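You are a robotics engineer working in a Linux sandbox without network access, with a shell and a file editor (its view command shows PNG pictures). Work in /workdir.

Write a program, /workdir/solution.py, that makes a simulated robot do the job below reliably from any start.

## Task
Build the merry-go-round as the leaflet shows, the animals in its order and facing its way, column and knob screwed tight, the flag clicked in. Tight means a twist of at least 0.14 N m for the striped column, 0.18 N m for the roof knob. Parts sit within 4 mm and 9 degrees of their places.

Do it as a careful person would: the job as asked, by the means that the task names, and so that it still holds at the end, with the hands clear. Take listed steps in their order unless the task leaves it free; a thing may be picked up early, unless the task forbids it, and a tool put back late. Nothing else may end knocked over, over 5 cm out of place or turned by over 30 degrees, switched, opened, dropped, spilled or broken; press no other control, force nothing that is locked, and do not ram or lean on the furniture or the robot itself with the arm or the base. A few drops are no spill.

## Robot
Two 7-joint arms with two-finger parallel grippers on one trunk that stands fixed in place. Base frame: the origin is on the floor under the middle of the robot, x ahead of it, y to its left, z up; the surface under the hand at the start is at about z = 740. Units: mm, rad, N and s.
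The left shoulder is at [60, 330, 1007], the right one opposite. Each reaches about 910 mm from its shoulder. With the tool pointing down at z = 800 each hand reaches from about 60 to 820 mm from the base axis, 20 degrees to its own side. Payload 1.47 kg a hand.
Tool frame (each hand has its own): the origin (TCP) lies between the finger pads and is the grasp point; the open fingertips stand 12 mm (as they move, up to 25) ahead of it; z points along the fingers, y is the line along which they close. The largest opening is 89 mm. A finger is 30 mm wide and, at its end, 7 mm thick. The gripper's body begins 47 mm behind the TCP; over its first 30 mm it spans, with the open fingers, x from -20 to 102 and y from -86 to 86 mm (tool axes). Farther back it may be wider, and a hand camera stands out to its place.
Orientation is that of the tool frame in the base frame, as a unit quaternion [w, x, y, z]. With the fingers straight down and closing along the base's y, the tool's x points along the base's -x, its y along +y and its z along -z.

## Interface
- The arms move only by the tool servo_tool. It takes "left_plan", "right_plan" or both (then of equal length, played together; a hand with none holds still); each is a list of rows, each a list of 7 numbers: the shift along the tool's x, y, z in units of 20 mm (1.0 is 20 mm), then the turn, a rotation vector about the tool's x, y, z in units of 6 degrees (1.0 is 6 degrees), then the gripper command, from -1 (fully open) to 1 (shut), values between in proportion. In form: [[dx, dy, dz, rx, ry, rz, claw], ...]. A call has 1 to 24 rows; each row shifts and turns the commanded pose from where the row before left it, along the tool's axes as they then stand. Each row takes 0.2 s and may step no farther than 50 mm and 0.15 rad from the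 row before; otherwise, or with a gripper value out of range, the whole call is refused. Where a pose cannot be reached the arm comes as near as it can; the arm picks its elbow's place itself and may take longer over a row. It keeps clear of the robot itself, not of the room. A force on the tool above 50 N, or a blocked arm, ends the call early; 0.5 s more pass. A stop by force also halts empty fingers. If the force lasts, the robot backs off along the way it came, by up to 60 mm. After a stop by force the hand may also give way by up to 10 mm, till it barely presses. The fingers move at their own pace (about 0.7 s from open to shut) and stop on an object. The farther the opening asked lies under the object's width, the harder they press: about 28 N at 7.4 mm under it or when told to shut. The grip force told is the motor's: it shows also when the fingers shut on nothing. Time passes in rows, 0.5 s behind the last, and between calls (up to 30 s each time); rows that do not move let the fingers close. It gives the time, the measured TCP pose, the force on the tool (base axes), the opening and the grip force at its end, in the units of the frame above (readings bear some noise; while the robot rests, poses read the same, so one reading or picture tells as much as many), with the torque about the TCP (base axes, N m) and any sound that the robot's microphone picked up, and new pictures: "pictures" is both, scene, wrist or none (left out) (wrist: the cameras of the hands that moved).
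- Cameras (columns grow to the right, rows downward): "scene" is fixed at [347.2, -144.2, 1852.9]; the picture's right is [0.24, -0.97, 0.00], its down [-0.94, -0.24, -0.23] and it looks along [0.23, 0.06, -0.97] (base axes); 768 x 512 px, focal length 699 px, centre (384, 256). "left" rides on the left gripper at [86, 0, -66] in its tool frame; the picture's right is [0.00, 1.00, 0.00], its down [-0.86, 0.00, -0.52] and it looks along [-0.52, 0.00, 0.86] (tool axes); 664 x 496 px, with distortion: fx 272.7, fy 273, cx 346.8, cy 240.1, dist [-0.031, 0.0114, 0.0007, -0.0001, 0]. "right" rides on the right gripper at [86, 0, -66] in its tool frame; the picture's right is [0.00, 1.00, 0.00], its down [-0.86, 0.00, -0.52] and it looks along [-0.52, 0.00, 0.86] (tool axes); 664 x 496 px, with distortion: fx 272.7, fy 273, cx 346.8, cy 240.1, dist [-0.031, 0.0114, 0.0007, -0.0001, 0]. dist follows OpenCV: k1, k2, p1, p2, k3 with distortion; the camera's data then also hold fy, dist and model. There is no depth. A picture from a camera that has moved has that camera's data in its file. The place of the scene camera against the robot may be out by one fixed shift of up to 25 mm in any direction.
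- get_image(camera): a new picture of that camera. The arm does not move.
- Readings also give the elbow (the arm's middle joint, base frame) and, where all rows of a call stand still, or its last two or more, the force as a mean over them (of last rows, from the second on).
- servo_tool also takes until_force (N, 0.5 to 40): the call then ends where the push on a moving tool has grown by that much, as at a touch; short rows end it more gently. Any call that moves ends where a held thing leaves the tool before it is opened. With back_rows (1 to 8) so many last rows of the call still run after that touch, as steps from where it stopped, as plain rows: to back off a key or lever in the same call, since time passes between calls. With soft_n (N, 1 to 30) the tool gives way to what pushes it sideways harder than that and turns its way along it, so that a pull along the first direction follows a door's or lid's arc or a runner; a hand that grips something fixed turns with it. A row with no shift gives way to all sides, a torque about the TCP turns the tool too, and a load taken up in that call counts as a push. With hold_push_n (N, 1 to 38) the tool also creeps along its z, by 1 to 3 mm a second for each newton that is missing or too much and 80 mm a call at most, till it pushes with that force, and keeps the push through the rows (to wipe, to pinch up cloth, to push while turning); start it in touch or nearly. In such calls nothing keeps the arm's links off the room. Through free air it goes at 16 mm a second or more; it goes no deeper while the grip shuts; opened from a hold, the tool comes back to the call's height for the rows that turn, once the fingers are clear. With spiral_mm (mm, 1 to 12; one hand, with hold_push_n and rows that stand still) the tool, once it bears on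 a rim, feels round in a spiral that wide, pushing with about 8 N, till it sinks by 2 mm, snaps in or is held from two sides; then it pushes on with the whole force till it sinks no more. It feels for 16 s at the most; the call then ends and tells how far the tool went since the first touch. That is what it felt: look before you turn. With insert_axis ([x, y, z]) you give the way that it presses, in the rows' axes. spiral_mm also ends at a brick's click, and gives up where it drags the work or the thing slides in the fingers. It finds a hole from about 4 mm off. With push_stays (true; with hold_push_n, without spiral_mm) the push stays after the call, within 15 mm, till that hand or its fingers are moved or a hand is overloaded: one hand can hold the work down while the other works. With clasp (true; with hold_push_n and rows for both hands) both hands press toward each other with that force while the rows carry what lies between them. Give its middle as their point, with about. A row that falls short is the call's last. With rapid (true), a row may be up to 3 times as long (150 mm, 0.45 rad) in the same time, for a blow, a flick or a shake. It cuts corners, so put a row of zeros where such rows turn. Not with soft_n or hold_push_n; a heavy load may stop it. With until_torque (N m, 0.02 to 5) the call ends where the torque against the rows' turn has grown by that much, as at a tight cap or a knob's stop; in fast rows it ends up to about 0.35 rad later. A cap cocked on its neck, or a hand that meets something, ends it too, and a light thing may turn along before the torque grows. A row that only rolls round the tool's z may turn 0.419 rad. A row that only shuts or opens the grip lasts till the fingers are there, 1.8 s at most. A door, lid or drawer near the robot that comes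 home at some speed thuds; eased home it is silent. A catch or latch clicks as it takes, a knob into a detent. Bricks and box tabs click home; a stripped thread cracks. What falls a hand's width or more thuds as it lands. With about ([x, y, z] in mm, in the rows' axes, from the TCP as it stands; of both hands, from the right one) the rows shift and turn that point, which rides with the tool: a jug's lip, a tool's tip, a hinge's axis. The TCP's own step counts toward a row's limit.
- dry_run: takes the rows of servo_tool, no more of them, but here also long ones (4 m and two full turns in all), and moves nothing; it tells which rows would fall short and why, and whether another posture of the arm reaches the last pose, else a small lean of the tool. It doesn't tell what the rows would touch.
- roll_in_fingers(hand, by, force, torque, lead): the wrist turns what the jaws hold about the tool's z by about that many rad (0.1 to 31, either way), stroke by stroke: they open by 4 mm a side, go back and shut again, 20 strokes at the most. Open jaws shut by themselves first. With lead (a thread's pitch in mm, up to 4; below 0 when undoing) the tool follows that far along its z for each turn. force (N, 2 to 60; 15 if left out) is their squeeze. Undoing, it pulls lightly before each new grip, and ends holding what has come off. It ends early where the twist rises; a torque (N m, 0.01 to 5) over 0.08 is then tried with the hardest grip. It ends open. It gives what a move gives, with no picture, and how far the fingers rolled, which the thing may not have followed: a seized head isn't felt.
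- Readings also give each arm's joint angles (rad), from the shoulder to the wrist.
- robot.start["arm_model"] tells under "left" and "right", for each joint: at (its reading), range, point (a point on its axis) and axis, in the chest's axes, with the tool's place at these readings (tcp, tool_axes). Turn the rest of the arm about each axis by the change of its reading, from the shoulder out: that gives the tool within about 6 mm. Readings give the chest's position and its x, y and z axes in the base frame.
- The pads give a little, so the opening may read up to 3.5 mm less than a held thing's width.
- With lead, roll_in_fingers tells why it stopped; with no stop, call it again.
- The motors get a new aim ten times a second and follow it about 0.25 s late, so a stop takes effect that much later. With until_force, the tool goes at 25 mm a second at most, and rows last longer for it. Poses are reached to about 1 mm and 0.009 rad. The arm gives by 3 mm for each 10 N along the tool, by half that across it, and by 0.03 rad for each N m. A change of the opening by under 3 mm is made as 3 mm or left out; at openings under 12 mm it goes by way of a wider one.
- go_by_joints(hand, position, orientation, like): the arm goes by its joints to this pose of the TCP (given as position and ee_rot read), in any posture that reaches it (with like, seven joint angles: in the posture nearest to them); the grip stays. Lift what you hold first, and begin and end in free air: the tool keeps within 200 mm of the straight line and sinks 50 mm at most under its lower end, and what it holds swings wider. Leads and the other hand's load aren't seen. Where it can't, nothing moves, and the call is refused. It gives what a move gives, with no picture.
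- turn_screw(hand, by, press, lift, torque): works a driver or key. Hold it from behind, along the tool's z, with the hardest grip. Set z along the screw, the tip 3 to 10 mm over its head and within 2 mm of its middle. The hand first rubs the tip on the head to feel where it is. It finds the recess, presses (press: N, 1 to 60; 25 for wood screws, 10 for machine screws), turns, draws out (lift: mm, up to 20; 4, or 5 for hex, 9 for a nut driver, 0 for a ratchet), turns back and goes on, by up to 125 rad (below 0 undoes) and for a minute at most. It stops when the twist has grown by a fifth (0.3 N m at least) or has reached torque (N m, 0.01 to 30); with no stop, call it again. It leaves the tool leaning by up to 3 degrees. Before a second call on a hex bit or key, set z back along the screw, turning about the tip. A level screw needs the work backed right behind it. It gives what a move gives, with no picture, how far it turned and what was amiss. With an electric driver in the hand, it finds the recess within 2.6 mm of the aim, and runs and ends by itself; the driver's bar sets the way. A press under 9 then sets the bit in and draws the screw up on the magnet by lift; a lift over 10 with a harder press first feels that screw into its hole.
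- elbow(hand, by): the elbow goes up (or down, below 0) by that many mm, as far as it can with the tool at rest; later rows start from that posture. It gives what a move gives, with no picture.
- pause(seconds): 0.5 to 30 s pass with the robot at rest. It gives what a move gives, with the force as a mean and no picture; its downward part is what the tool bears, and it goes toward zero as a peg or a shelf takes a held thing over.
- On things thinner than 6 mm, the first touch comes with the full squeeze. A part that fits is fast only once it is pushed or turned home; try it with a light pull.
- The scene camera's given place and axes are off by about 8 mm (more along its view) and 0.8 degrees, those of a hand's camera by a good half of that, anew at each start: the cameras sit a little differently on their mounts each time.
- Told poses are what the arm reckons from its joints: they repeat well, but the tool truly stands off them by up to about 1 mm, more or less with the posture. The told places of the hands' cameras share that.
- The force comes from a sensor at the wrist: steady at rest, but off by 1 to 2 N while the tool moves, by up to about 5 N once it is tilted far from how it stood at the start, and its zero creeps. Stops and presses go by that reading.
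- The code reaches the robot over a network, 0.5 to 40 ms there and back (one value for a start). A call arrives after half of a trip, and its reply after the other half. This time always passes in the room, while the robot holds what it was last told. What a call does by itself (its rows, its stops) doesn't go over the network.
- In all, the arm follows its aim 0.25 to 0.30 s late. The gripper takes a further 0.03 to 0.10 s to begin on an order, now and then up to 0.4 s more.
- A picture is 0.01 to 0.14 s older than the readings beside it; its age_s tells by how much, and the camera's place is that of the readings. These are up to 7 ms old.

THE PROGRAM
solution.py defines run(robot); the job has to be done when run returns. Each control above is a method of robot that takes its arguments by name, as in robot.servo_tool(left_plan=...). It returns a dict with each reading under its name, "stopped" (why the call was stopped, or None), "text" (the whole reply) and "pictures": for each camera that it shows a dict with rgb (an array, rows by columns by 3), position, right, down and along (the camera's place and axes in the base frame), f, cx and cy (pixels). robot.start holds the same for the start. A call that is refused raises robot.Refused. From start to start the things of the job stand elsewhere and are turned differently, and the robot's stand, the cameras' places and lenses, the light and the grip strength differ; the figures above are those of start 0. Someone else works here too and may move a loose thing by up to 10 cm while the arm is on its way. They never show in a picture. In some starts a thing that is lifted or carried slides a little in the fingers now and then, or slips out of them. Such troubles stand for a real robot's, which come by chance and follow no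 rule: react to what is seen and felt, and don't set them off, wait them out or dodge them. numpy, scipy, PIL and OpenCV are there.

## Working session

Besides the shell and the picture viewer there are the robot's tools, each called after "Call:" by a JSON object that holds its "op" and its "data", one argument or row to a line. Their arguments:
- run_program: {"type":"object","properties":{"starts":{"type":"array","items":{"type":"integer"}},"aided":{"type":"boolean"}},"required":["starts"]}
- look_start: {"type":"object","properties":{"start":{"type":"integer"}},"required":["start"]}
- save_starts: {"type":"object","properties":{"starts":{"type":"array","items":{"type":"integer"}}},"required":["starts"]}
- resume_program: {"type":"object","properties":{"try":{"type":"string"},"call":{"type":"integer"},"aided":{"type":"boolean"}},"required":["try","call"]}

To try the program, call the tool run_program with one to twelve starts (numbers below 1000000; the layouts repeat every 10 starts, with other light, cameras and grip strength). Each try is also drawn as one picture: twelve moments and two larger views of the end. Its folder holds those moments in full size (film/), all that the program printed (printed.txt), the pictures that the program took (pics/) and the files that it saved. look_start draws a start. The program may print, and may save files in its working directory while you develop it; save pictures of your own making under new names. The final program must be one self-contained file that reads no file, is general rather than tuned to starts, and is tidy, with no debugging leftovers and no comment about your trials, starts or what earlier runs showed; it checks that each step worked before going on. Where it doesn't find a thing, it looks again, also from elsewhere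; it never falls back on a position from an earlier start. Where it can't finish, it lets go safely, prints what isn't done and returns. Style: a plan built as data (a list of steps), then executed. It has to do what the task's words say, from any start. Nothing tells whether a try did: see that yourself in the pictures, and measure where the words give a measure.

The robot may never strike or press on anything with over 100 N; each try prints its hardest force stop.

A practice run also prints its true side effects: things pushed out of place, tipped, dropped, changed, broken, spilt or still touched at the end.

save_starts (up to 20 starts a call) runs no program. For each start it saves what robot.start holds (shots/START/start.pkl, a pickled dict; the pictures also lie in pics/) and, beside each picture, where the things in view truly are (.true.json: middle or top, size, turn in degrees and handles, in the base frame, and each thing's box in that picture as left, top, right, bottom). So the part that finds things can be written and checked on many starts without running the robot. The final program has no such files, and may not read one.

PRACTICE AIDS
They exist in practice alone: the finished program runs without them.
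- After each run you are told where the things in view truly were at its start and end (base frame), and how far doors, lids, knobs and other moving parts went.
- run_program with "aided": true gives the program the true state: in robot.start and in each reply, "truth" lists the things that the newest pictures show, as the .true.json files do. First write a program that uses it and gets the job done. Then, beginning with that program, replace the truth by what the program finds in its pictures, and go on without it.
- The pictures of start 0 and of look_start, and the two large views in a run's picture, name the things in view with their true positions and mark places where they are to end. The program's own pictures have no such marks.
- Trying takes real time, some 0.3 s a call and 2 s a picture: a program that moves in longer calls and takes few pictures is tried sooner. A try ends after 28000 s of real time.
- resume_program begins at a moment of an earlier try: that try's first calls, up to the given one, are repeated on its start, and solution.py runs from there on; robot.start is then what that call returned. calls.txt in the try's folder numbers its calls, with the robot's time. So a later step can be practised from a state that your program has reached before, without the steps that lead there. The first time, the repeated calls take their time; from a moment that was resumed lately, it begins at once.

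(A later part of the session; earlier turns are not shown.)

View /workdir/tmp/a.png

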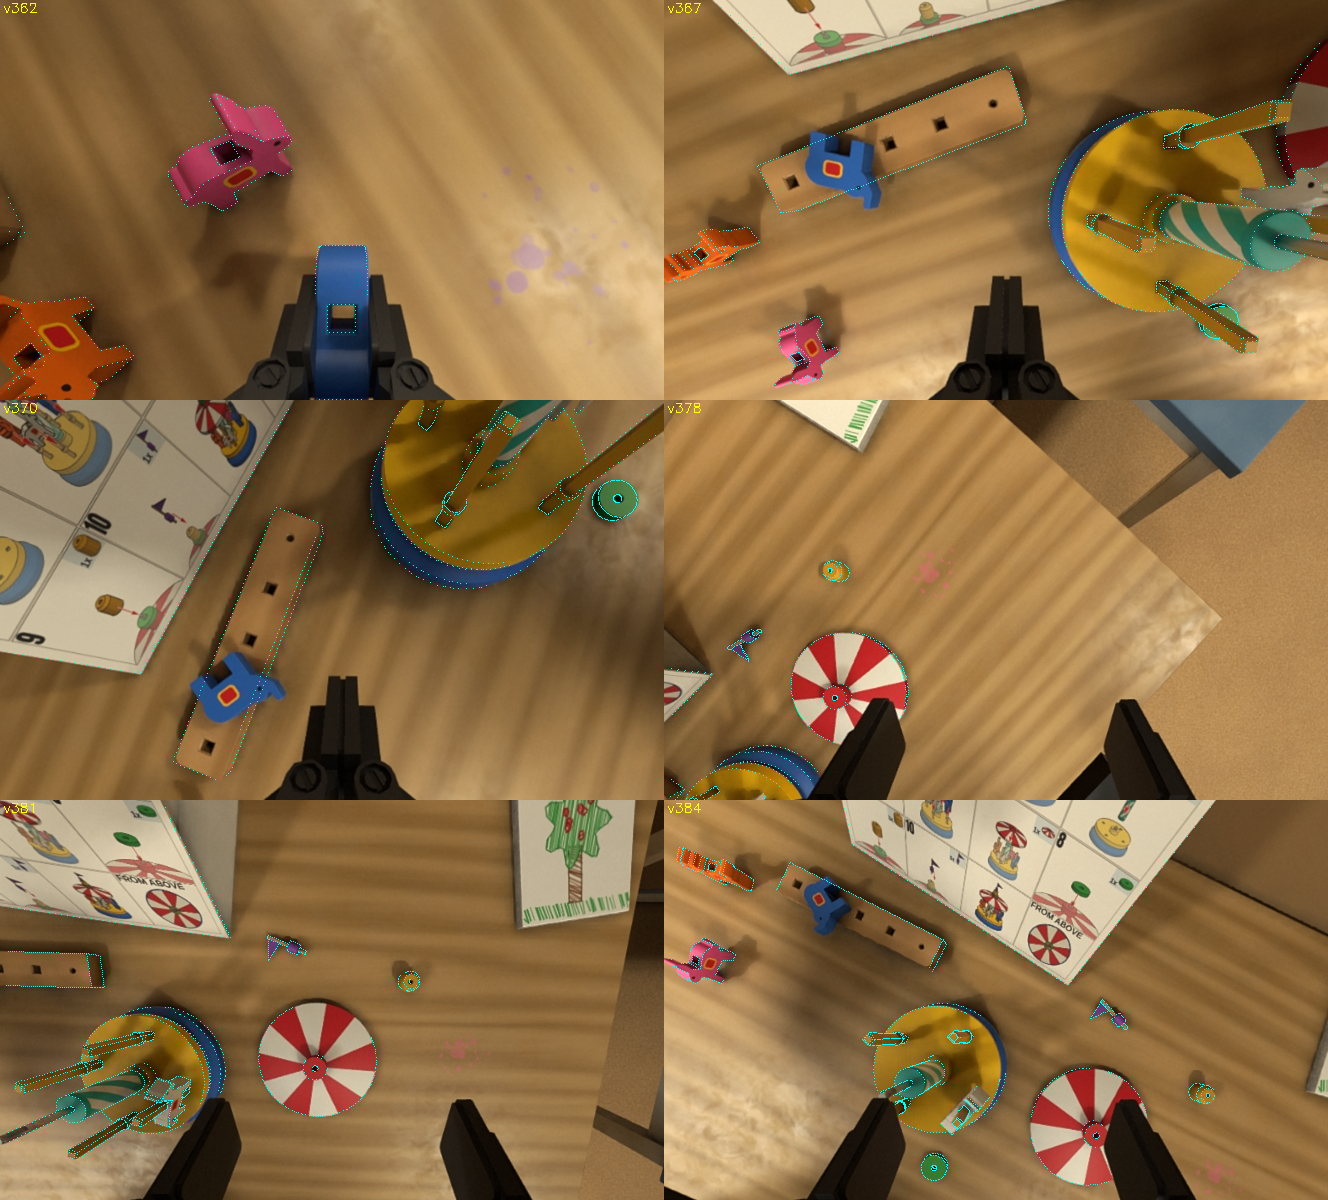

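```bash
cd /workdir; grep -E 'SLID|slipped|left the tool' runs/03[0-5]*/log.txt | grep -v '!!\|travel failed' | cut -c6-170 | head -50; sed -n '/== step 8/,/== step 9/p' runs/035_start54/log.txt | cut -c1-170 | head -40
```

```text
031_start1/log.txt: 344  ?? SLID elephant [-2.2  0.1  2.2] down is [-0.6 -0.   0.8] tilt 0
031_start1/log.txt: 395  ?? SLID lion [ 1.2 -0.3 -2. ] down is [-0.6 -0.2  0.8] tilt 14
031_start1/log.txt: 632  ?? SLID knob [-1.6 -0.6  2. ] down is [-0.  0.  1.] tilt 0
031_start2/log.txt: 291  ?? SLID pony [ 2.8 -0.4 -1.8] down is [-0.6  0.2  0.8] tilt 15
031_start2/log.txt: 341  ?? SLID elephant [ 1.5  0.2 -1.6] down is [-0.6 -0.2  0.8] tilt 14
031_start2/log.txt: 427  ?? SLID lion [-0.4  0.2 -2.6] down is [-0.6 -0.2  0.8] tilt 14
031_start2/log.txt: 526  ?? SLID lion [ 2.5 -0.5  0.5] down is [-0.6  0.2  0.8] tilt 14
031_start5/log.txt: 594  ?? SLID knob [0.  0.6 4.4] down is [-0.  0.  1.] tilt 0
031_start5/log.txt: 604   servo r [ 727.1 -420.8  920.1] F [-0.2 -0.4 -1. ] gap 0.0 heard: thud | stopped in row 16 (right hand): the held thing left the tool
031_start5/log.txt:<run_path>.Dropped: the knob slipped out of the fingers
031_start6/log.txt: 144   ?? SLID column [ 1.4 -0.3 -2. ] down is [-0.3  0.   1. ] tilt 90
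031_start6/log.txt: 692  ?? SLID knob [-2.2  0.6  2. ] down is [-0. -0.  1.] tilt 0
031_start8/log.txt: 120  ?? SLID platform [-0.2 -0.6  3.1] down is [-0.  0.  1.] tilt 0
031_start8/log.txt: 144  ?? SLID column [ 2.7 -0.1 -1.4] down is [ 0.3 -0.   1. ] tilt 90
031_start8/log.txt: 642  ?? SLID knob [0.7 0.2 2.3] down is [-0. -0.  1.] tilt 0
034_start30/log.txt: 252  ?? SLID pole [-0.2  0.8  2.1] down is [0.2 0.  1. ] tilt 0
034_start30/log.txt: 365  ?? SLID elephant [ 2.3 -1.  -0.6] down is [-0.6  0.2  0.8] tilt 15
034_start30/log.txt: 469  ?? SLID lion [2.3 0.4 0.1] down is [-0.6  0.   0.8] tilt 1
034_start32/log.txt: 330  ?? SLID pony [ 2.5  0.3 -0.7] down is [-0.6  0.2  0.8] tilt 14
034_start32/log.txt: 361  ?? SLID elephant [ 1.1 -0.3 -2. ] down is [-0.6 -0.2  0.8] tilt 14
034_start32/log.txt: 444  ?? SLID lion [ 0.7 -0.2 -2.1] down is [-0.6 -0.2  0.8] tilt 14
034_start35/log.txt: 103  ?? SLID bearing ring [-0.3 -0.9 -2.3] down is [ 0.2 -0.   1. ] tilt 0
034_start35/log.txt: 106  ?? SLID bearing ring [ 0.1 -0.1  2.4] down is [ 0.2 -0.   1. ] tilt 0
034_start35/log.txt: 280  servo l [746.2 298.4 899.5] F [ 0.   0.1 -0.1] gap 0.0 stopped in row 6 (left hand): the held thing left the tool
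034_start35/log.txt: 408  servo l [624.2 403.9 924.3] F [-0.4  0.1  0.2] gap 0.0 heard: thud | stopped in row 8 (left hand): the held thing left the tool
034_start35/log.txt: 431     ?? SLID elephant [ 2.9 -1.1 -2.1] down is [ 0.6 -0.   0.8] tilt 90
034_start35/log.txt: 536  servo l [ 655.9  408.7 1053.8] F [-0.2 -0.1  0. ] gap 0.0 heard: thud | stopped in row 9 (left hand): the held thing left the tool
034_start36/log.txt: 234  ?? SLID pole [ 0.3  0.6 -2.2] down is [0.2 0.  1. ] tilt 0
034_start39/log.txt: 170  ?? SLID column [-3.5 -0.2  0.2] down is [-1.  0. -0.] tilt 0
034_start39/log.txt: 441  ?? SLID rabbit [ 1.9  0.4 -1.3] down is [-0.6  0.2  0.8] tilt 15
034_start47/log.txt: 261  ?? SLID pole [-2.1 -0.5  4. ] down is [-0.4  0.   0.9] tilt 0
034_start47/log.txt: 343  ?? SLID pony [ 0.3 -0.5 -2.2] down is [-0.6 -0.2  0.8] tilt 15
034_start47/log.txt: 588  servo l [636.1  22.5 934.9] F [ 0.3 -0.2  0.1] gap 0.0 heard: thud | stopped in row 20 (left hand): the held thing left the tool
034_start47/log.txt: 615  ?? SLID elephant [-4.5 -0.4  7.6] down is [-0.6  0.   0.8] tilt 164
035_start54/log.txt: 136  ?? SLID platform [0.2 0.1 3.1] down is [ 0. -0.  1.] tilt 0
035_start54/log.txt: 350  ?? SLID elephant [-3.4  1.6  3.1] down is [-0.6 -0.   0.8] tilt 3
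035_start55/log.txt: 329  ?? SLID pony [-1.2  1.   5.2] down is [-0.6 -0.   0.8] tilt 3
035_start55/log.txt: 364  servo l [684.   92.1 918.6] F [-0.5  0.   0.5] gap 0.0 heard: thud | stopped in row 19 (left hand): the held thing left the tool
 333 == step 8 elephant t=676.6 cpu=130 pics=72
 333 arrange [72] elephant -> 3.4 L (20, 0, 36, 0, 0) site(pole,3) spin 0 
 333 pick L elephant (20, 0, 36, 0, 0)
 338  relocate v338 elephant -> True elephant off [-0.6  1.2  0.8] yaw -0 tilt 0/0.0
 340  relocate v340 elephant -> True elephant off [-0.2  0.9  0.9] yaw 0 tilt 0/0.0
 344 line_up L site(pole,3)
 345  track_load v345 -> (0.59,0.00) elephant off [0.5 0.2 0.2] yaw 0 tilt 0/0.1
 345  lookout v345 site(pole,3) -> [ 478 -107  912]z[ 6 -2 -8]x[ 8 -2  6] 
 350  ?? SLID elephant [-3.4  1.6  3.1] down is [-0.6 -0.   0.8] tilt 3
 350  track_load v350 -> (1.65,0.00) elephant off [1.  0.8 3.1] yaw 1 tilt 3/1.0
 350  track_toy v350 -> True platform off [0.1 1.  0.2] yaw 1 tilt 0/0.1
 350  track_upright v350 pole -> 0.78 pole off [ 1.3  0.8 -0.6] yaw 1 tilt 1/0.5
 354  track_load v354 -> (0.64,0.00) elephant off [0.5 1.  3. ] yaw 0 tilt 3/0.8
 354 enter L site(pole,3) elephant
 357   servo l [528.1 -89.7 928.4] F [0.  0.1 1.6] gap 20.0 stopped in row 7 (left hand): touch
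 358   servo l [528.3 -90.1 928.2] F [0.  0.4 4.3] gap 20.0 
 360   servo l [528.3 -90.  928.3] F [-0.1  0.2  1.7] gap 20.0 stopped in row 6 (left hand): touch
 361   servo l [528.  -90.  928.3] F [0.4 0.2 4. ] gap 20.0 
 363   servo l [528.8 -89.9 928.2] F [0.  0.4 2.2] gap 20.0 stopped in row 6 (left hand): touch
 364   servo l [529.1 -90.4 928.1] F [0.3 0.1 4.8] gap 20.0 
 366   servo l [528.2 -90.1 928.5] F [0.3 0.2 2.2] gap 20.0 stopped in row 6 (left hand): touch
 367   servo l [528.4 -90.6 928.3] F [0.4 0.3 4.7] gap 20.0 
 369   servo l [528.8 -90.2 928.4] F [0.  0.6 2.2] gap 20.0 stopped in row 6 (left hand): touch
 370   servo l [528.4 -90.1 928.1] F [0.  0.3 4.8] gap 20.0 
 371  sink L site(pole,3) 63 -> False h 72.8 F [0.  0.4 4.8]
 375   servo l [527.8 -91.2 928.4] F [0.1 0.5 1.4] gap 20.0 stopped in row 7 (left hand): touch
 376   servo l [528.1 -91.7 928.1] F [0.4 0.4 4.6] gap 20.0 
 378   servo l [527.7 -91.7 928.3] F [-0.1  0.2  2.1] gap 20.0 stopped in row 6 (left hand): touch
 379   servo l [527.6 -91.5 928.1] F [0.3 0.  4.2] gap 20.0 
 381   servo l [527.9 -91.6 928.3] F [0.1 0.  2.2] gap 20.0 stopped in row 5 (left hand): touch
 382   servo l [528.3 -91.3 928.1] F [0.3 0.4 4.9] gap 20.0 
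 384   servo l [528.  -91.7 928.3] F [0.3 0.2 1.8] gap 20.0 stopped in row 6 (left hand): touch
 385   servo l [528.3 -92.2 928.2] F [0.  0.4 4.1] gap 20.0 
 387   servo l [528.2 -92.3 928.4] F [0.  0.5 2. ] gap 20.0 stopped in row 6 (left hand): touch
 388   servo l [528.1 -91.8 928.1] F [0.2 0.3 4.3] gap 20.0 
 389  sink L site(pole,3) 63 -> False h 72.8 F [0.2 0.3 4.3]
 393   servo l [528.5 -91.7 928.1] F [0.  0.5 1.6] gap 20.0 stopped in row 7 (left hand): touch
 394   servo l [528.1 -92.1 927.9] F [0.3 0.  4.4] gap 20.0 
 396   servo l [528.9 -91.7 928. ] F [0.  0.1 2. ] gap 20.0 stopped in row 6 (left hand): touch
 397   servo l [528.4 -91.6 927.9] F [0.3 0.2 4.7] gap 20.0 
```

```bash
cd /workdir && cat dev/45_parts.py dev/75_choose.py dev/65_space.py
```

```text
# ---------------------------------------------------------------------------------------------------- parts

ROUND, SQUARE, ONE_WAY = 0.0, math.pi / 2, 2 * math.pi


@dataclass(eq=False)
class Grip:
    """A way to take a part, in the part's own frame."""
    name: tuple
    tool: np.ndarray            # the hand's pose once the fingers have shut
    pick: np.ndarray            # its pose before: shutting may swivel the part square to the pads
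    point: np.ndarray           # the middle between the pads
    width: float
    opening: float
    spare: float                # how much higher the part may be taken
    cost: float
    final: bool                 # good for fitting the part, not only for moving it

    def over_table(self, T):
        """This grip on a part at the pose T, raised till the fingers clear the table; None if too little is left."""
        short = max(0.0, TABLE_Z + 1.4 - min(lowest(T @ self.tool, self.width).min(), lowest(T @ self.pick, self.width).min(),
                                             lowest(T @ self.pick, self.opening).min()))
        lift = T[2, :3] * short
        return None if short > self.spare else replace(self, tool=shifted(self.tool, lift), pick=shifted(self.pick, lift),
                                                       cost=self.cost + short / max(self.spare, 1))


def grips(point, width, bite, turns, tilts, best=0, spare=0, skews=((0, 0),), corner=False, final=range(-180, 180)):
    """Grips across a point that lies `bite` behind the fingertips, or at their lower corner; angles are in degrees.

    The camera's side is turned about the part's z by each of the turns, and the hand is tilted that way by each of the
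    tilts.  Skews (yaw, roll) are what the hand may be out of square by as it shuts.
    """
    found, point = [], np.array(point, float)
    for turn, tilt, (yaw, roll) in itertools.product(turns, tilts, skews):
        R = hand_rotation(rad(turn), rad(tilt), rad(turn))
        aside, lean = (-11 * np.sign(tilt), rad(abs(tilt))) if corner else (0, 0)
        tool = pose(point - R @ (aside, 0, fingertip(width) - (bite - 4.5 * math.sin(lean)) / math.cos(lean)), R)
        pick = turned(tool, Z * rad(yaw) + level(rad(turn)) * rad(roll), point)
        skew = abs(yaw) + abs(roll)
        found.append(Grip((width, turn, tilt, yaw, roll), tool, pick, point, width, width + 14 + 0.6 * skew, spare,
                          min(((tilt - best) / 25) ** 2, 3) + skew / 15, tilt in final))
    return found


@dataclass
class Kind:
    colours: tuple              # the first one marks it out
    period: float               # the turn about its z after which it looks the same
    rests: list                 # its own directions that point up as it is laid out ...
    falls: list = ()            # ... and those that may after a fall
    grips: list = ()
    lift: float = 0.0           # how high it stands over the table as it is laid out
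    core: float = 0.0           # the radius of its shaft, which is not of its colours


ALL_ROUND, FOUR_SIDES = range(0, 360, 20), range(0, 360, 90)


def edge_stances(outline):
    """The directions that point up when a flat figure stands on its edge in any other way than on its feet."""
    moments, hull = cv2.moments(np.float32(outline)), cv2.convexHull(np.float32(outline))[:, 0]
    centre = np.array([moments['m10'], moments['m01']]) / moments['m00']
    feet = [a + unit(b - a) * ((centre - a) @ unit(b - a)) for a, b in zip(hull, np.roll(hull, 1, 0))
            if 4 < (centre - a) @ unit(b - a) < norm(b - a) - 4]
    return [unit((x, 0, z)) for x, z in centre - feet if abs(x) > 1]


def animal_kind(name, colour):
    """An animal is fitted with the fingers on its flanks, and turned over with them on its chest and tail."""
    skews = list(itertools.product((0, 22, -22), (0, 14, -14)))
    body = [x for x, z in OUTLINES[name] if z < 39]
    middle, length = (min(body) + max(body)) / 2, round(np.ptp(body))
    return Kind((colour,), ONE_WAY, [Z], [Y, -Y, *edge_stances(OUTLINES[name])],
                grips((0, 0, 30), 20, 7, (0, 180), (-25, 0, 18, 36), 36, 3, skews)
                + grips((0, 0, 30), 20, 7, (0, 180), (-50, 50, -90, 90, -125, 125), 50, 3, final=())
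                + [replace(grip, opening=FULL_GAP) for height, bite, tilts, spare in
                   ((15.5, 0, (57,), 0.6), (22, 6, (90, -90), 0), (22, 1, (-123, 147), 5))
                   for grip in grips((middle, 0, height), length, bite, (90, 270), tilts, spare=spare, final=())])


def upright_grips(height, width, bite, tilts=(0, 12, 24, -14), **options):
    return grips((0, 0, height), width, bite, ALL_ROUND, tilts, spare=1, corner=True, **options)


KINDS = {
    'base': Kind(('blue',), ROUND, [Z], core=9.5),
    'bearing ring': Kind(('white',), ROUND, [Z], [], upright_grips(5, 48, 3.2)),
    'platform': Kind(('yellow',), SQUARE, [Z], [], upright_grips(26, 42, 7.5)),
    'column': Kind(('teal', 'white', 'green'), ROUND, [X], [Z],
                   grips((0, 0, 60), 32, 8, range(0, 360, 10), (60, 75, 90, 105, 120, -60, -90, -120), 84, 5), core=4.2),
    'pole': Kind(('yellow',), SQUARE, [Z], [unit((1, 0, -0.05))],
                 grips((0, 0, 99), 10, 12, FOUR_SIDES, (-25, -12, 0, 12, 25, 40, 55, 70, 90), -5)
                 + grips((0, 0, 96), 10, 3, FOUR_SIDES, (60, 75, 91), spare=7.5), lift=8),
    'pony': animal_kind('pony', 'white'),
    'elephant': animal_kind('elephant', 'blue'),
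    'rabbit': animal_kind('rabbit', 'pink'),
    'lion': animal_kind('lion', 'orange'),
    'roof': Kind(('red', 'white'), ROUND, [Z], [], upright_grips(41, 36, 7)),
    'crown ring': Kind(('green',), ROUND, [Z], [], upright_grips(5, 42, 3.2)),
    'knob': Kind(('yellow',), ROUND, [Z], [X, unit((1e-3, 0, -1))],
                 upright_grips(12, 29, 8, (0, 15, 30, -15), final=(0,))
                 + grips((0, 0, 17.5), 29, 4, (180,), (57,), final=()) + grips((0, 0, 10.5), 29, 0, (0,), (-33,), final=())
                 + grips((0, 0, 10), 29, 6, (0, 180), (90, -90), final=())
                 + grips((0, 0, 9), 29, 2, (180,), (147,), spare=2, final=())
                 + grips((0, 0, 9), 29, 2, (0,), (-123,), spare=2, final=())),
    'flag': Kind(('purple',), ONE_WAY, [unit((-0.21, 1, 0)), unit((-0.21, -1, 0))], [],
                 grips((0, 0, 27), 16, 5, (66, 78, 90, 270, 282, 294), (78, 90, 102), 90, 3)
                 + grips((0, 0, 27), 16, 5, (90, 102, 114, 246, 258, 270), (-78, -90, -102), -90, 3, final=()), core=3.2),
    'holder': Kind(('wood',), math.pi, [Z]),
    'leaflet': Kind(('white',), ONE_WAY, [Z]),
}


class Part:
    """A thing on the table: what it is, and where it was last seen."""

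    def __init__(self, name, shape=None):
        self.name, self.shape, self.kind = name, shape or SHAPES[name], KINDS[name]
        self.plain = np.hypot(*self.shape.points[:, :2].T) < self.kind.core
        coloured = self.shape.points[~self.plain]
        self.heart, self.extents = (coloured.min(0) + coloured.max(0)) / 2, np.sort(np.ptp(coloured, axis=0))
        self.broad = self.shape.radius > 90     # in a hand, it blocks the view of that hand's camera
        self.pose = None
        self.lost_at = None     # the spot of the table over which it was lost; till it is examined, it may lie any way
        self.built = False      # it is in its place in the toy
        self.slot = None        # for a pole or an animal, the platform's hole that it took; they count anticlockwise
        self.turns = 0.0        # how often it has been turned on its thread

    @property
    def middle(self):
        return apply(self.pose, self.heart)

    @property
    def stances(self):
        return [self.resting(up) for up in (*self.kind.rests, *(() if self.lost_at is None else self.kind.falls))]

    def lose(self):
        self.lost_at = np.r_[self.middle[:2], TABLE_Z]
        self.pose, self.built, self.slot, self.turns = None, False, None, 0.0

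    def resting(self, up):
        """A pose in which it rests on the table with its own direction `up` pointing up."""
        R = rot(turn_between(up, Z))
        return pose((0, 0, TABLE_Z - (self.shape.corners @ R[2]).min() + (self.kind.lift if up[2] > 0.99 else 0)), R)

    def moved(self, T, point, yaw=0.0):
        """The pose T, turned about the vertical and slid along the table till the part's middle is over the point."""
        heart = apply(T, self.heart)
        return shifted(turned(T, Z * yaw, heart), np.r_[point[:2] - heart[:2], 0])

    def yaws(self, T):
        """The turns about the vertical by which it would look different from what it does at the pose T."""
        period = self.kind.period if abs(T[2, 2]) > 0.98 else ONE_WAY
        count = {ROUND: 1, SQUARE: 13}.get(period, 24)
        return wrap(np.arange(count) * period / count, period or 1)

    def clutches(self):
        """Rough grips round its middle, whichever way it lies; they are good enough to slide it along the table."""
        found = []
        for turn in ALL_ROUND:
            frame = inv(self.pose) @ pose(np.r_[self.middle[:2], TABLE_Z], rot(Z * rad(turn)))
            x, y, _ = apply(inv(frame), self.shape.cloud).T
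            low, high = y[np.abs(x) < 25].min(), y[np.abs(x) < 25].max()
            if high - low < FULL_GAP - 14:
                found += [replace(grip, name=(turn, *grip.name), tool=frame @ grip.tool, pick=frame @ grip.pick)
                          for grip in grips((0, (low + high) / 2, 0), round(high - low), 0, (0,), (0, 25, 42, 55),
                                            spare=20, corner=True, final=())]
        return found


# ---------------------------------------------------------------------------------------------------- choosing a grip

HOVER = 85.0                # how far back from its grip the hand stops to look
RELEASE = 8.0               # by how much the fingers open to let go
CLEAR = 24.0                # how high over its entry a part is lined up


@dataclass
class Site:
    """Where a part is to be put: its pose in the frame of the part that takes it, or on the table if there is none."""
    host: Part
    seat: np.ndarray
    travel: float = 0.0
    slot: int = None

    @property
    def pose(self):
        return self.seat if self.host is None else self.host.pose @ self.seat

    def height(self, part):
        return part.pose[2, 3] - self.pose[2, 3]


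@dataclass
class Choice:
    cost: float = math.inf
    arm: Arm = None
    part: Part = None
    grip: Grip = None
    site: Site = None
    spin: int = 0               # the degrees by which the platform has to be turned first


class Ways:
    """Short straight moves of an open hand, each from a first to a last pose, and what they cost an arm."""

    def __init__(self, arm, space, moves):
        self.arm, self.space, self.moves = arm, space, moves
        poses = [T for first, last, _ in moves for T in (first, last, backed(last, 45))] or [arm.home] * 3
        q, strain = arm.joints.solve(poses)
        self.q, self.costs = q[1::3], {}
        self.strains = strain.reshape(-1, 3).max(1) + np.where(np.abs(q[::3] - self.q)[:, 6] > 2, np.inf, 0)

    def cost(self, k):
        if k not in self.costs:
            first, last, gap = self.moves[k]
            poses = [last, backed(last, 20), backed(last, 45), *(blend(last, first, share) for share in (0.3, 0.6, 1))]
            room = self.space.arm_room(self.arm, self.q[k:k + 1])
            for T in poses:
                room = min(room, self.space.hand_room(T, gap)) if room >= TIGHT else room
            self.costs[k] = self.strains[k] + crowding(room)
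        return self.costs[k]


def grips_on(parts, final, ways=None):
    """The pairs of a part and a grip that the table leaves room for."""
    takes = [(part, grip.over_table(part.pose)) for part in parts for grip in ways or part.kind.grips
             if grip.final or not final]
    return [(part, grip) for part, grip in takes if grip]


def choose(arms, space, takes, sites, failures):
    """The arm, the part, the grip and the site that go together with the least strain and the most room."""
    best = Choice()
    for arm in arms:
        picks = Ways(arm, space, [(backed(part.pose @ grip.pick, HOVER), part.pose @ grip.pick, grip.opening)
                                  for part, grip in takes])
        usable = list(dict.fromkeys(grip for k, (_, grip) in enumerate(takes) if picks.strains[k] < math.inf))
        places = Ways(arm, space, [(shifted(site.pose @ grip.tool, Z * (site.travel + CLEAR)), site.pose @ grip.tool,
                                    grip.width + RELEASE) for grip in usable for site in sites])
        options = []
        for k, (part, grip) in enumerate(takes):
            if picks.strains[k] < math.inf:
                extra = grip.cost + 3 * failures.count((arm, grip.name)) + max(0, -arm.outward * part.middle[1] - 60) / 100
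                first = usable.index(grip) * len(sites)
                options += [(extra, k, first + n, site) for n, site in enumerate(sites)]
        for extra, k, n, site in sorted(options, key=lambda o: o[0] + picks.strains[o[1]] + places.strains[o[2]]):
            if extra + picks.strains[k] + places.strains[n] >= best.cost - 0.1:
                break
            if extra + picks.cost(k) < best.cost and extra + picks.cost(k) + places.cost(n) < best.cost:
                best = Choice(extra + picks.cost(k) + places.cost(n), arm, *takes[k], site)
    return best


# ---------------------------------------------------------------------------------------------------- keeping clear

AMPLE = 30.0                # more room than this makes no difference
TIGHT = 4.5                 # less room than this will not do; the fingertips, best known, count 4 mm more than they have
ALLOWANCE = np.where(np.arange(len(hand_boxes(0))) < 4, 4.0, 0.0)
FLOORS = (885, 950, 1010, 1070, 840)        # heights at which a hand may cross the table, the best first
LOW_CARRY = 835                             # a load is carried this low where there is room, since it may slip


def crowding(room):
    """The cost of having only so much room."""
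    return math.inf if room < TIGHT else 8 / room - 8 / AMPLE


class Space:
    """The things that a hand, its arm and its load have to keep clear of."""

    def __init__(self, clouds):
        self.points = np.vstack(clouds)
        self.tree = cKDTree(self.points)

    def hand_room(self, T, gap):
        if (lowest(T, gap) + ALLOWANCE).min() < TABLE_Z + TIGHT + 0.5:
            return 0.0
        boxes, points = hand_boxes(gap), apply(inv(T), self.points)
        points = points[((points > boxes[:, 0].min(0) - AMPLE) & (points < boxes[:, 1].max(0) + AMPLE)).all(1)]
        return min(AMPLE, (box_distances(boxes, points) + ALLOWANCE).min(initial=AMPLE))

    def part_room(self, part, T):
        return min(AMPLE, self.tree.query(apply(T, part.shape.cloud), distance_upper_bound=AMPLE)[0].min())

    def arm_room(self, arm, q):
        """For the forearm and the wrist, taken as a chain of balls."""
        elbow, wrist, flange = arm.joints.forward(np.array(q))[1][:, [3, 5, 6]].transpose(1, 0, 2)
        balls = np.vstack([wrist + share * (end - wrist) for end in (elbow, flange) for share in (0, 0.25, 0.5, 0.75)])
        return min(AMPLE, self.tree.query(balls, distance_upper_bound=100)[0].min() - 60, balls[:, 2].min() - TABLE_Z - 60)

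    def room(self, arm, poses, q=None):
        """The least room that the arm, as it is now and with what it holds, has at these poses."""
        rooms = [self.arm_room(arm, arm.joints.solve(poses)[0] if q is None else q)]
        for T in poses:
            rooms += [self.hand_room(T, gap) for gap in {round(arm.gap), round(arm.gap if arm.load else arm.opening)}]
            if arm.load:
                rooms += [self.part_room(arm.load, T @ arm.hold) + 4, underside(arm, T) - TABLE_Z + 4]
        return min(rooms)


def underside(arm, T):
    """The height of the lowest point of the hand and its load."""
    load = apply(T @ arm.hold, arm.load.shape.corners)[:, 2].min() if arm.load else math.inf
    return min(lowest(T, arm.gap).min(), load)


def ways_up(arm, T, floor, space):
    """Poses with the hand and its load above the floor that have a free straight way to the pose T."""
    need, inward = min(15, space.room(arm, [T]) - 1.5), heading(arm.joints.shoulder - T[:3, 3])
    vias = [shifted(T, Z * max(0, floor - underside(arm, T)) + pull * level(inward + rad(side)))
            for pull, side in ((0, 0), (60, 0), (-60, 0), (130, 0), (80, 55), (80, -55), (-130, 0), (220, 0))]
    for via, strain in zip(vias, arm.joints.solve(vias)[1]):
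        if strain < 6 and space.room(arm, line(T, via, 15)) > need:
            yield via


def routes(arm, goal, space):
    """Ways to the goal with room to spare, as lists of legs: straight if it is near, else up and across, then down."""
    start, roll = arm.aim, arm.read('joint angles')[6]
    distance, angle = apart(start, goal)
    need = min(15, space.room(arm, [start, goal]) - 1.5)
    if distance < 200 and angle < 0.5 and space.room(arm, line(start, goal, 12)) > need:
        yield [line(start, goal)]
    A = B = None
    for low, high in [(LOW_CARRY, floor) for floor in FLOORS[:3]] * bool(arm.load) + list(zip(FLOORS, FLOORS)):
        A, B = next(ways_up(arm, start, low, space), A), next(ways_up(arm, goal, high, space), B)
        if A is None or B is None:
            continue
        qa, qb = arm.joints.solve([A, B])[0]
        qa[6] = roll + wrap(qa[6] - roll)
        across = arm.joints.sweep(A, B, qa, qb)
        if (space.room(arm, across, np.linspace(qa, qb, len(across))) > min(20, space.room(arm, [A, B]) - 1.5)
                and min(underside(arm, T) for T in across) > min(865, low - 10)):
            yield [line(start, A) + [A] + across] + [line(B, goal)] * (apart(B, goal)[0] > 1)
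```

```bash
cd /workdir && sed -n '/== step 8/,/== step 9/p' runs/035_start54/log.txt | cut -c1-170 | awk '/sink/{print prev; print} {prev=$0}' | cut -c1-100 | tail -24; sed -n '/== step 8/,/== step 9/p' runs/035_start54/log.txt | tail -14 | cut -c1-150; sed -n '/== step 7/,/== step 8/p' runs/035_start55/log.txt | cut -c1-150 | tail -26; python3 tmp/w.py 035_start54 345:230,200,460,400 350:230,200,460,400 354:230,200,460,400 538:180,100,520,400
```

```text
 370   servo l [528.4 -90.1 928.1] F [0.  0.3 4.8] gap 20.0 
 371  sink L site(pole,3) 63 -> False h 72.8 F [0.  0.4 4.8]
 388   servo l [528.1 -91.8 928.1] F [0.2 0.3 4.3] gap 20.0 
 389  sink L site(pole,3) 63 -> False h 72.8 F [0.2 0.3 4.3]
 403   servo l [528.8 -91.6 927.9] F [0.3 0.4 5.1] gap 20.0 
 403  sink L site(pole,3) 63 -> False h 72.7 F [0.3 0.4 5.1]
 420   servo l [530.5 -89.9 927.6] F [-0.2  0.2  4.9] gap 20.0 
 421  sink L site(pole,3) 63 -> False h 72.4 F [-0.2  0.3  4.9]
 438   servo l [528.9 -89.6 928. ] F [0.5 0.4 4.4] gap 20.0 
 439  sink L site(pole,3) 63 -> False h 72.8 F [0.6 0.2 4.3]
 456   servo l [528.3 -90.  928.1] F [0.2 0.1 4.5] gap 20.0 
 457  sink L site(pole,3) 63 -> False h 72.7 F [0.3 0.  4.5]
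 474   servo l [526.7 -91.2 928. ] F [0.3 0.3 4.5] gap 20.0 
 475  sink L site(pole,3) 63 -> False h 72.8 F [0.1 0.4 4.6]
 492   servo l [526.3 -91.3 928. ] F [0.6 0.2 4.6] gap 20.0 
 493  sink L site(pole,3) 63 -> False h 72.7 F [0.3 0.2 4.6]
 510   servo l [527.2 -92.2 928.1] F [0.4 0.  4.8] gap 20.0 
 511  sink L site(pole,3) 63 -> False h 72.7 F [0.3 0.3 5. ]
 528   servo l [528.9 -92.3 927.8] F [0.2 0.4 4.7] gap 20.0 
 529  sink L site(pole,3) 63 -> False h 72.5 F [0.1 0.5 4.6]
 529  sink L site(pole,3) 63 -> False h 72.5 F [0.1 0.5 4.6]
 533  sink L site(pole,3) 63 -> True h 61.2 F [0.3 0.1 0.3]
 535   servo l [529.7 -92.2 856.6] F [0.7 0.8 2. ] gap 20.0 stopped in row 7 (left hand): touch
 535  sink L site(pole,3) 0.50 -> True h 1.3 F [0.7 0.8 2. ]
 524   servo l [528.1 -92.8 928. ] F [0.3 0.6 2.7] gap 20.0 stopped in row 6 (left hand): touch
 525   servo l [528.3 -92.6 927.8] F [0.2 0.4 4.9] gap 20.0 
 527   servo l [528.6 -92.2 927.9] F [0.3 0.6 2.3] gap 20.0 stopped in row 5 (left hand): touch
 528   servo l [528.9 -92.3 927.8] F [0.2 0.4 4.7] gap 20.0 
 529  sink L site(pole,3) 63 -> False h 72.5 F [0.1 0.5 4.6]
 533  sink L site(pole,3) 63 -> True h 61.2 F [0.3 0.1 0.3]
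 533 lower L site(pole,3)
 535   servo l [529.7 -92.2 856.6] F [0.7 0.8 2. ] gap 20.0 stopped in row 7 (left hand): touch
 535  sink L site(pole,3) 0.50 -> True h 1.3 F [0.7 0.8 2. ]
 536 servo l [528.3 -91.6 856.6] F [0.7 0.2 0.4] gap 27.6 
 537 confirm L elephant
 538  track_toy v538 -> True platform off [0.6 1.5 0.2] yaw 0 tilt 0/0.1
 538  track_upright v538 elephant -> 0.84 elephant off [2.1 0.8 0.4] yaw 1 tilt 1/0.5
 538 == step 9 rabbit t=965.2 cpu=136 pics=78
 317  relocate v317 pony -> True pony off [-1.2  0.4  0.6] yaw 0 tilt 0/0.1
 321 line_up L site(pole,3)
 322  track_load v322 -> (0.19,0.01) pony off [-1.  -0.3 -0.2] yaw -0 tilt 0/0.4
 322  lookout v322 site(pole,3) -> [ 507 -103  911]z[ 6 -2 -8]x[ 8 -3  6] 
 327  elbow l 121 [ 0.3  0.4  0.6  2.  -1.1  0.5  1.3]
 328  elbow l 121 [ 0.3  0.4  0.6  2.  -1.1  0.5  1.3]
 329  ?? SLID pony [-1.2  1.   5.2] down is [-0.6 -0.   0.8] tilt 3
 329  track_load v329 -> (7.56,0.01) pony off [-0.3  0.  -2.7] yaw -0 tilt 3/0.8
 329  track_toy v329 -> True platform off [-0.1 -0.1  0.4] yaw 0 tilt 0/0.1
 329  track_upright v329 pole -> 0.75 pole off [-0.2  0.7 -0.4] yaw 0 tilt 0/0.1
 332  elbow l 94 [ 0.1  0.3  0.7  1.9 -0.8  0.6  1. ]
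 333  elbow l 94 [ 0.1  0.3  0.7  1.9 -0.8  0.6  1. ]
 335  elbow l 119 [ 0.4  0.3  0.4  1.9 -0.8  0.5  1. ]
 336  track_load v336 -> (0.18,0.00) pony off [-0.7 -0.2 -2.6] yaw 0 tilt 4/0.3
 336 enter L site(pole,3) pony
 339  sink L site(pole,3) 63 -> True h 60.4 F [-0.6  0.1  1.4]
 339 lower L site(pole,3)
 340   servo l [554.5 -87.1 918.4] F [-0.9 -0.2  0.2] gap 20.1 stopped in row 5 (left hand): touch
 341   servo l [554.5 -87.5 917.5] F [-0.6  0.2  1.7] gap 20.1 
 343   servo l [554.9 -87.2 914.1] F [-0.5 -0.1  0. ] gap 20.1 stopped in row 4 (left hand): touch
 344   servo l [554.7 -87.6 912.7] F [-0.5  0.1  0.9] gap 20.1 
 347  sink L site(pole,3) 0.50 -> True h -1.6 F [-0.3  0.1  0. ]
 349 confirm L pony
 350  track_toy v350 -> True platform off [-0.2 -0.1  0.4] yaw -0 tilt 0/0.1
 350  track_upright v350 pony -> 0.89 pony off [-0.3  0.1 -0.2] yaw 1 tilt 0/0.1
 350 == step 8 elephant t=735.3 cpu=127 pics=72
```

View /workdir/tmp/a.png

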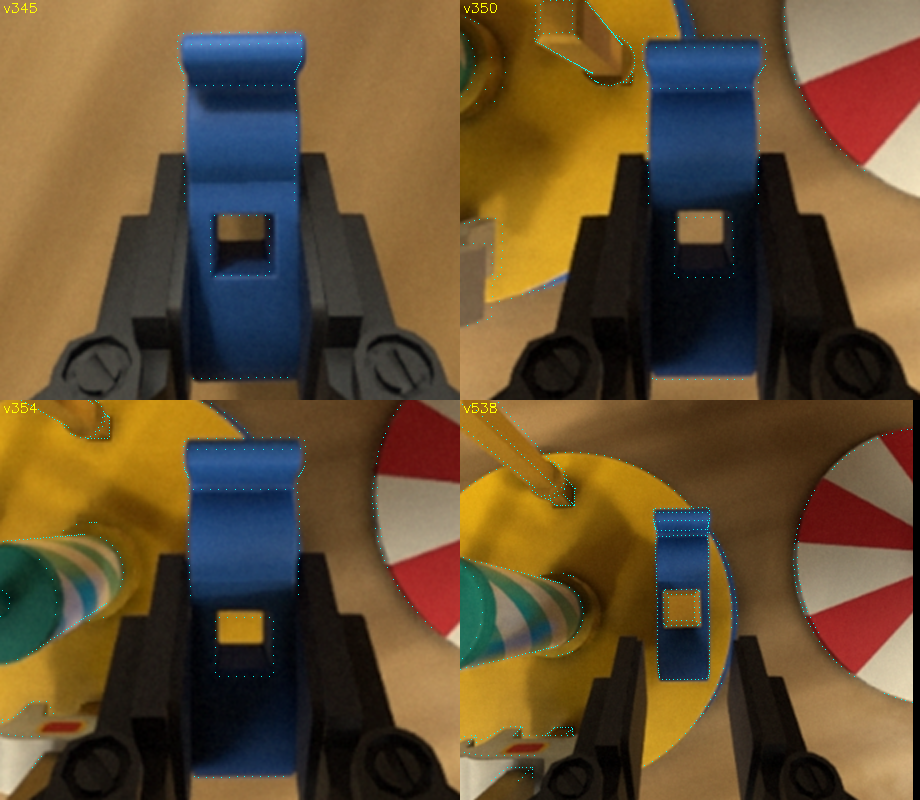

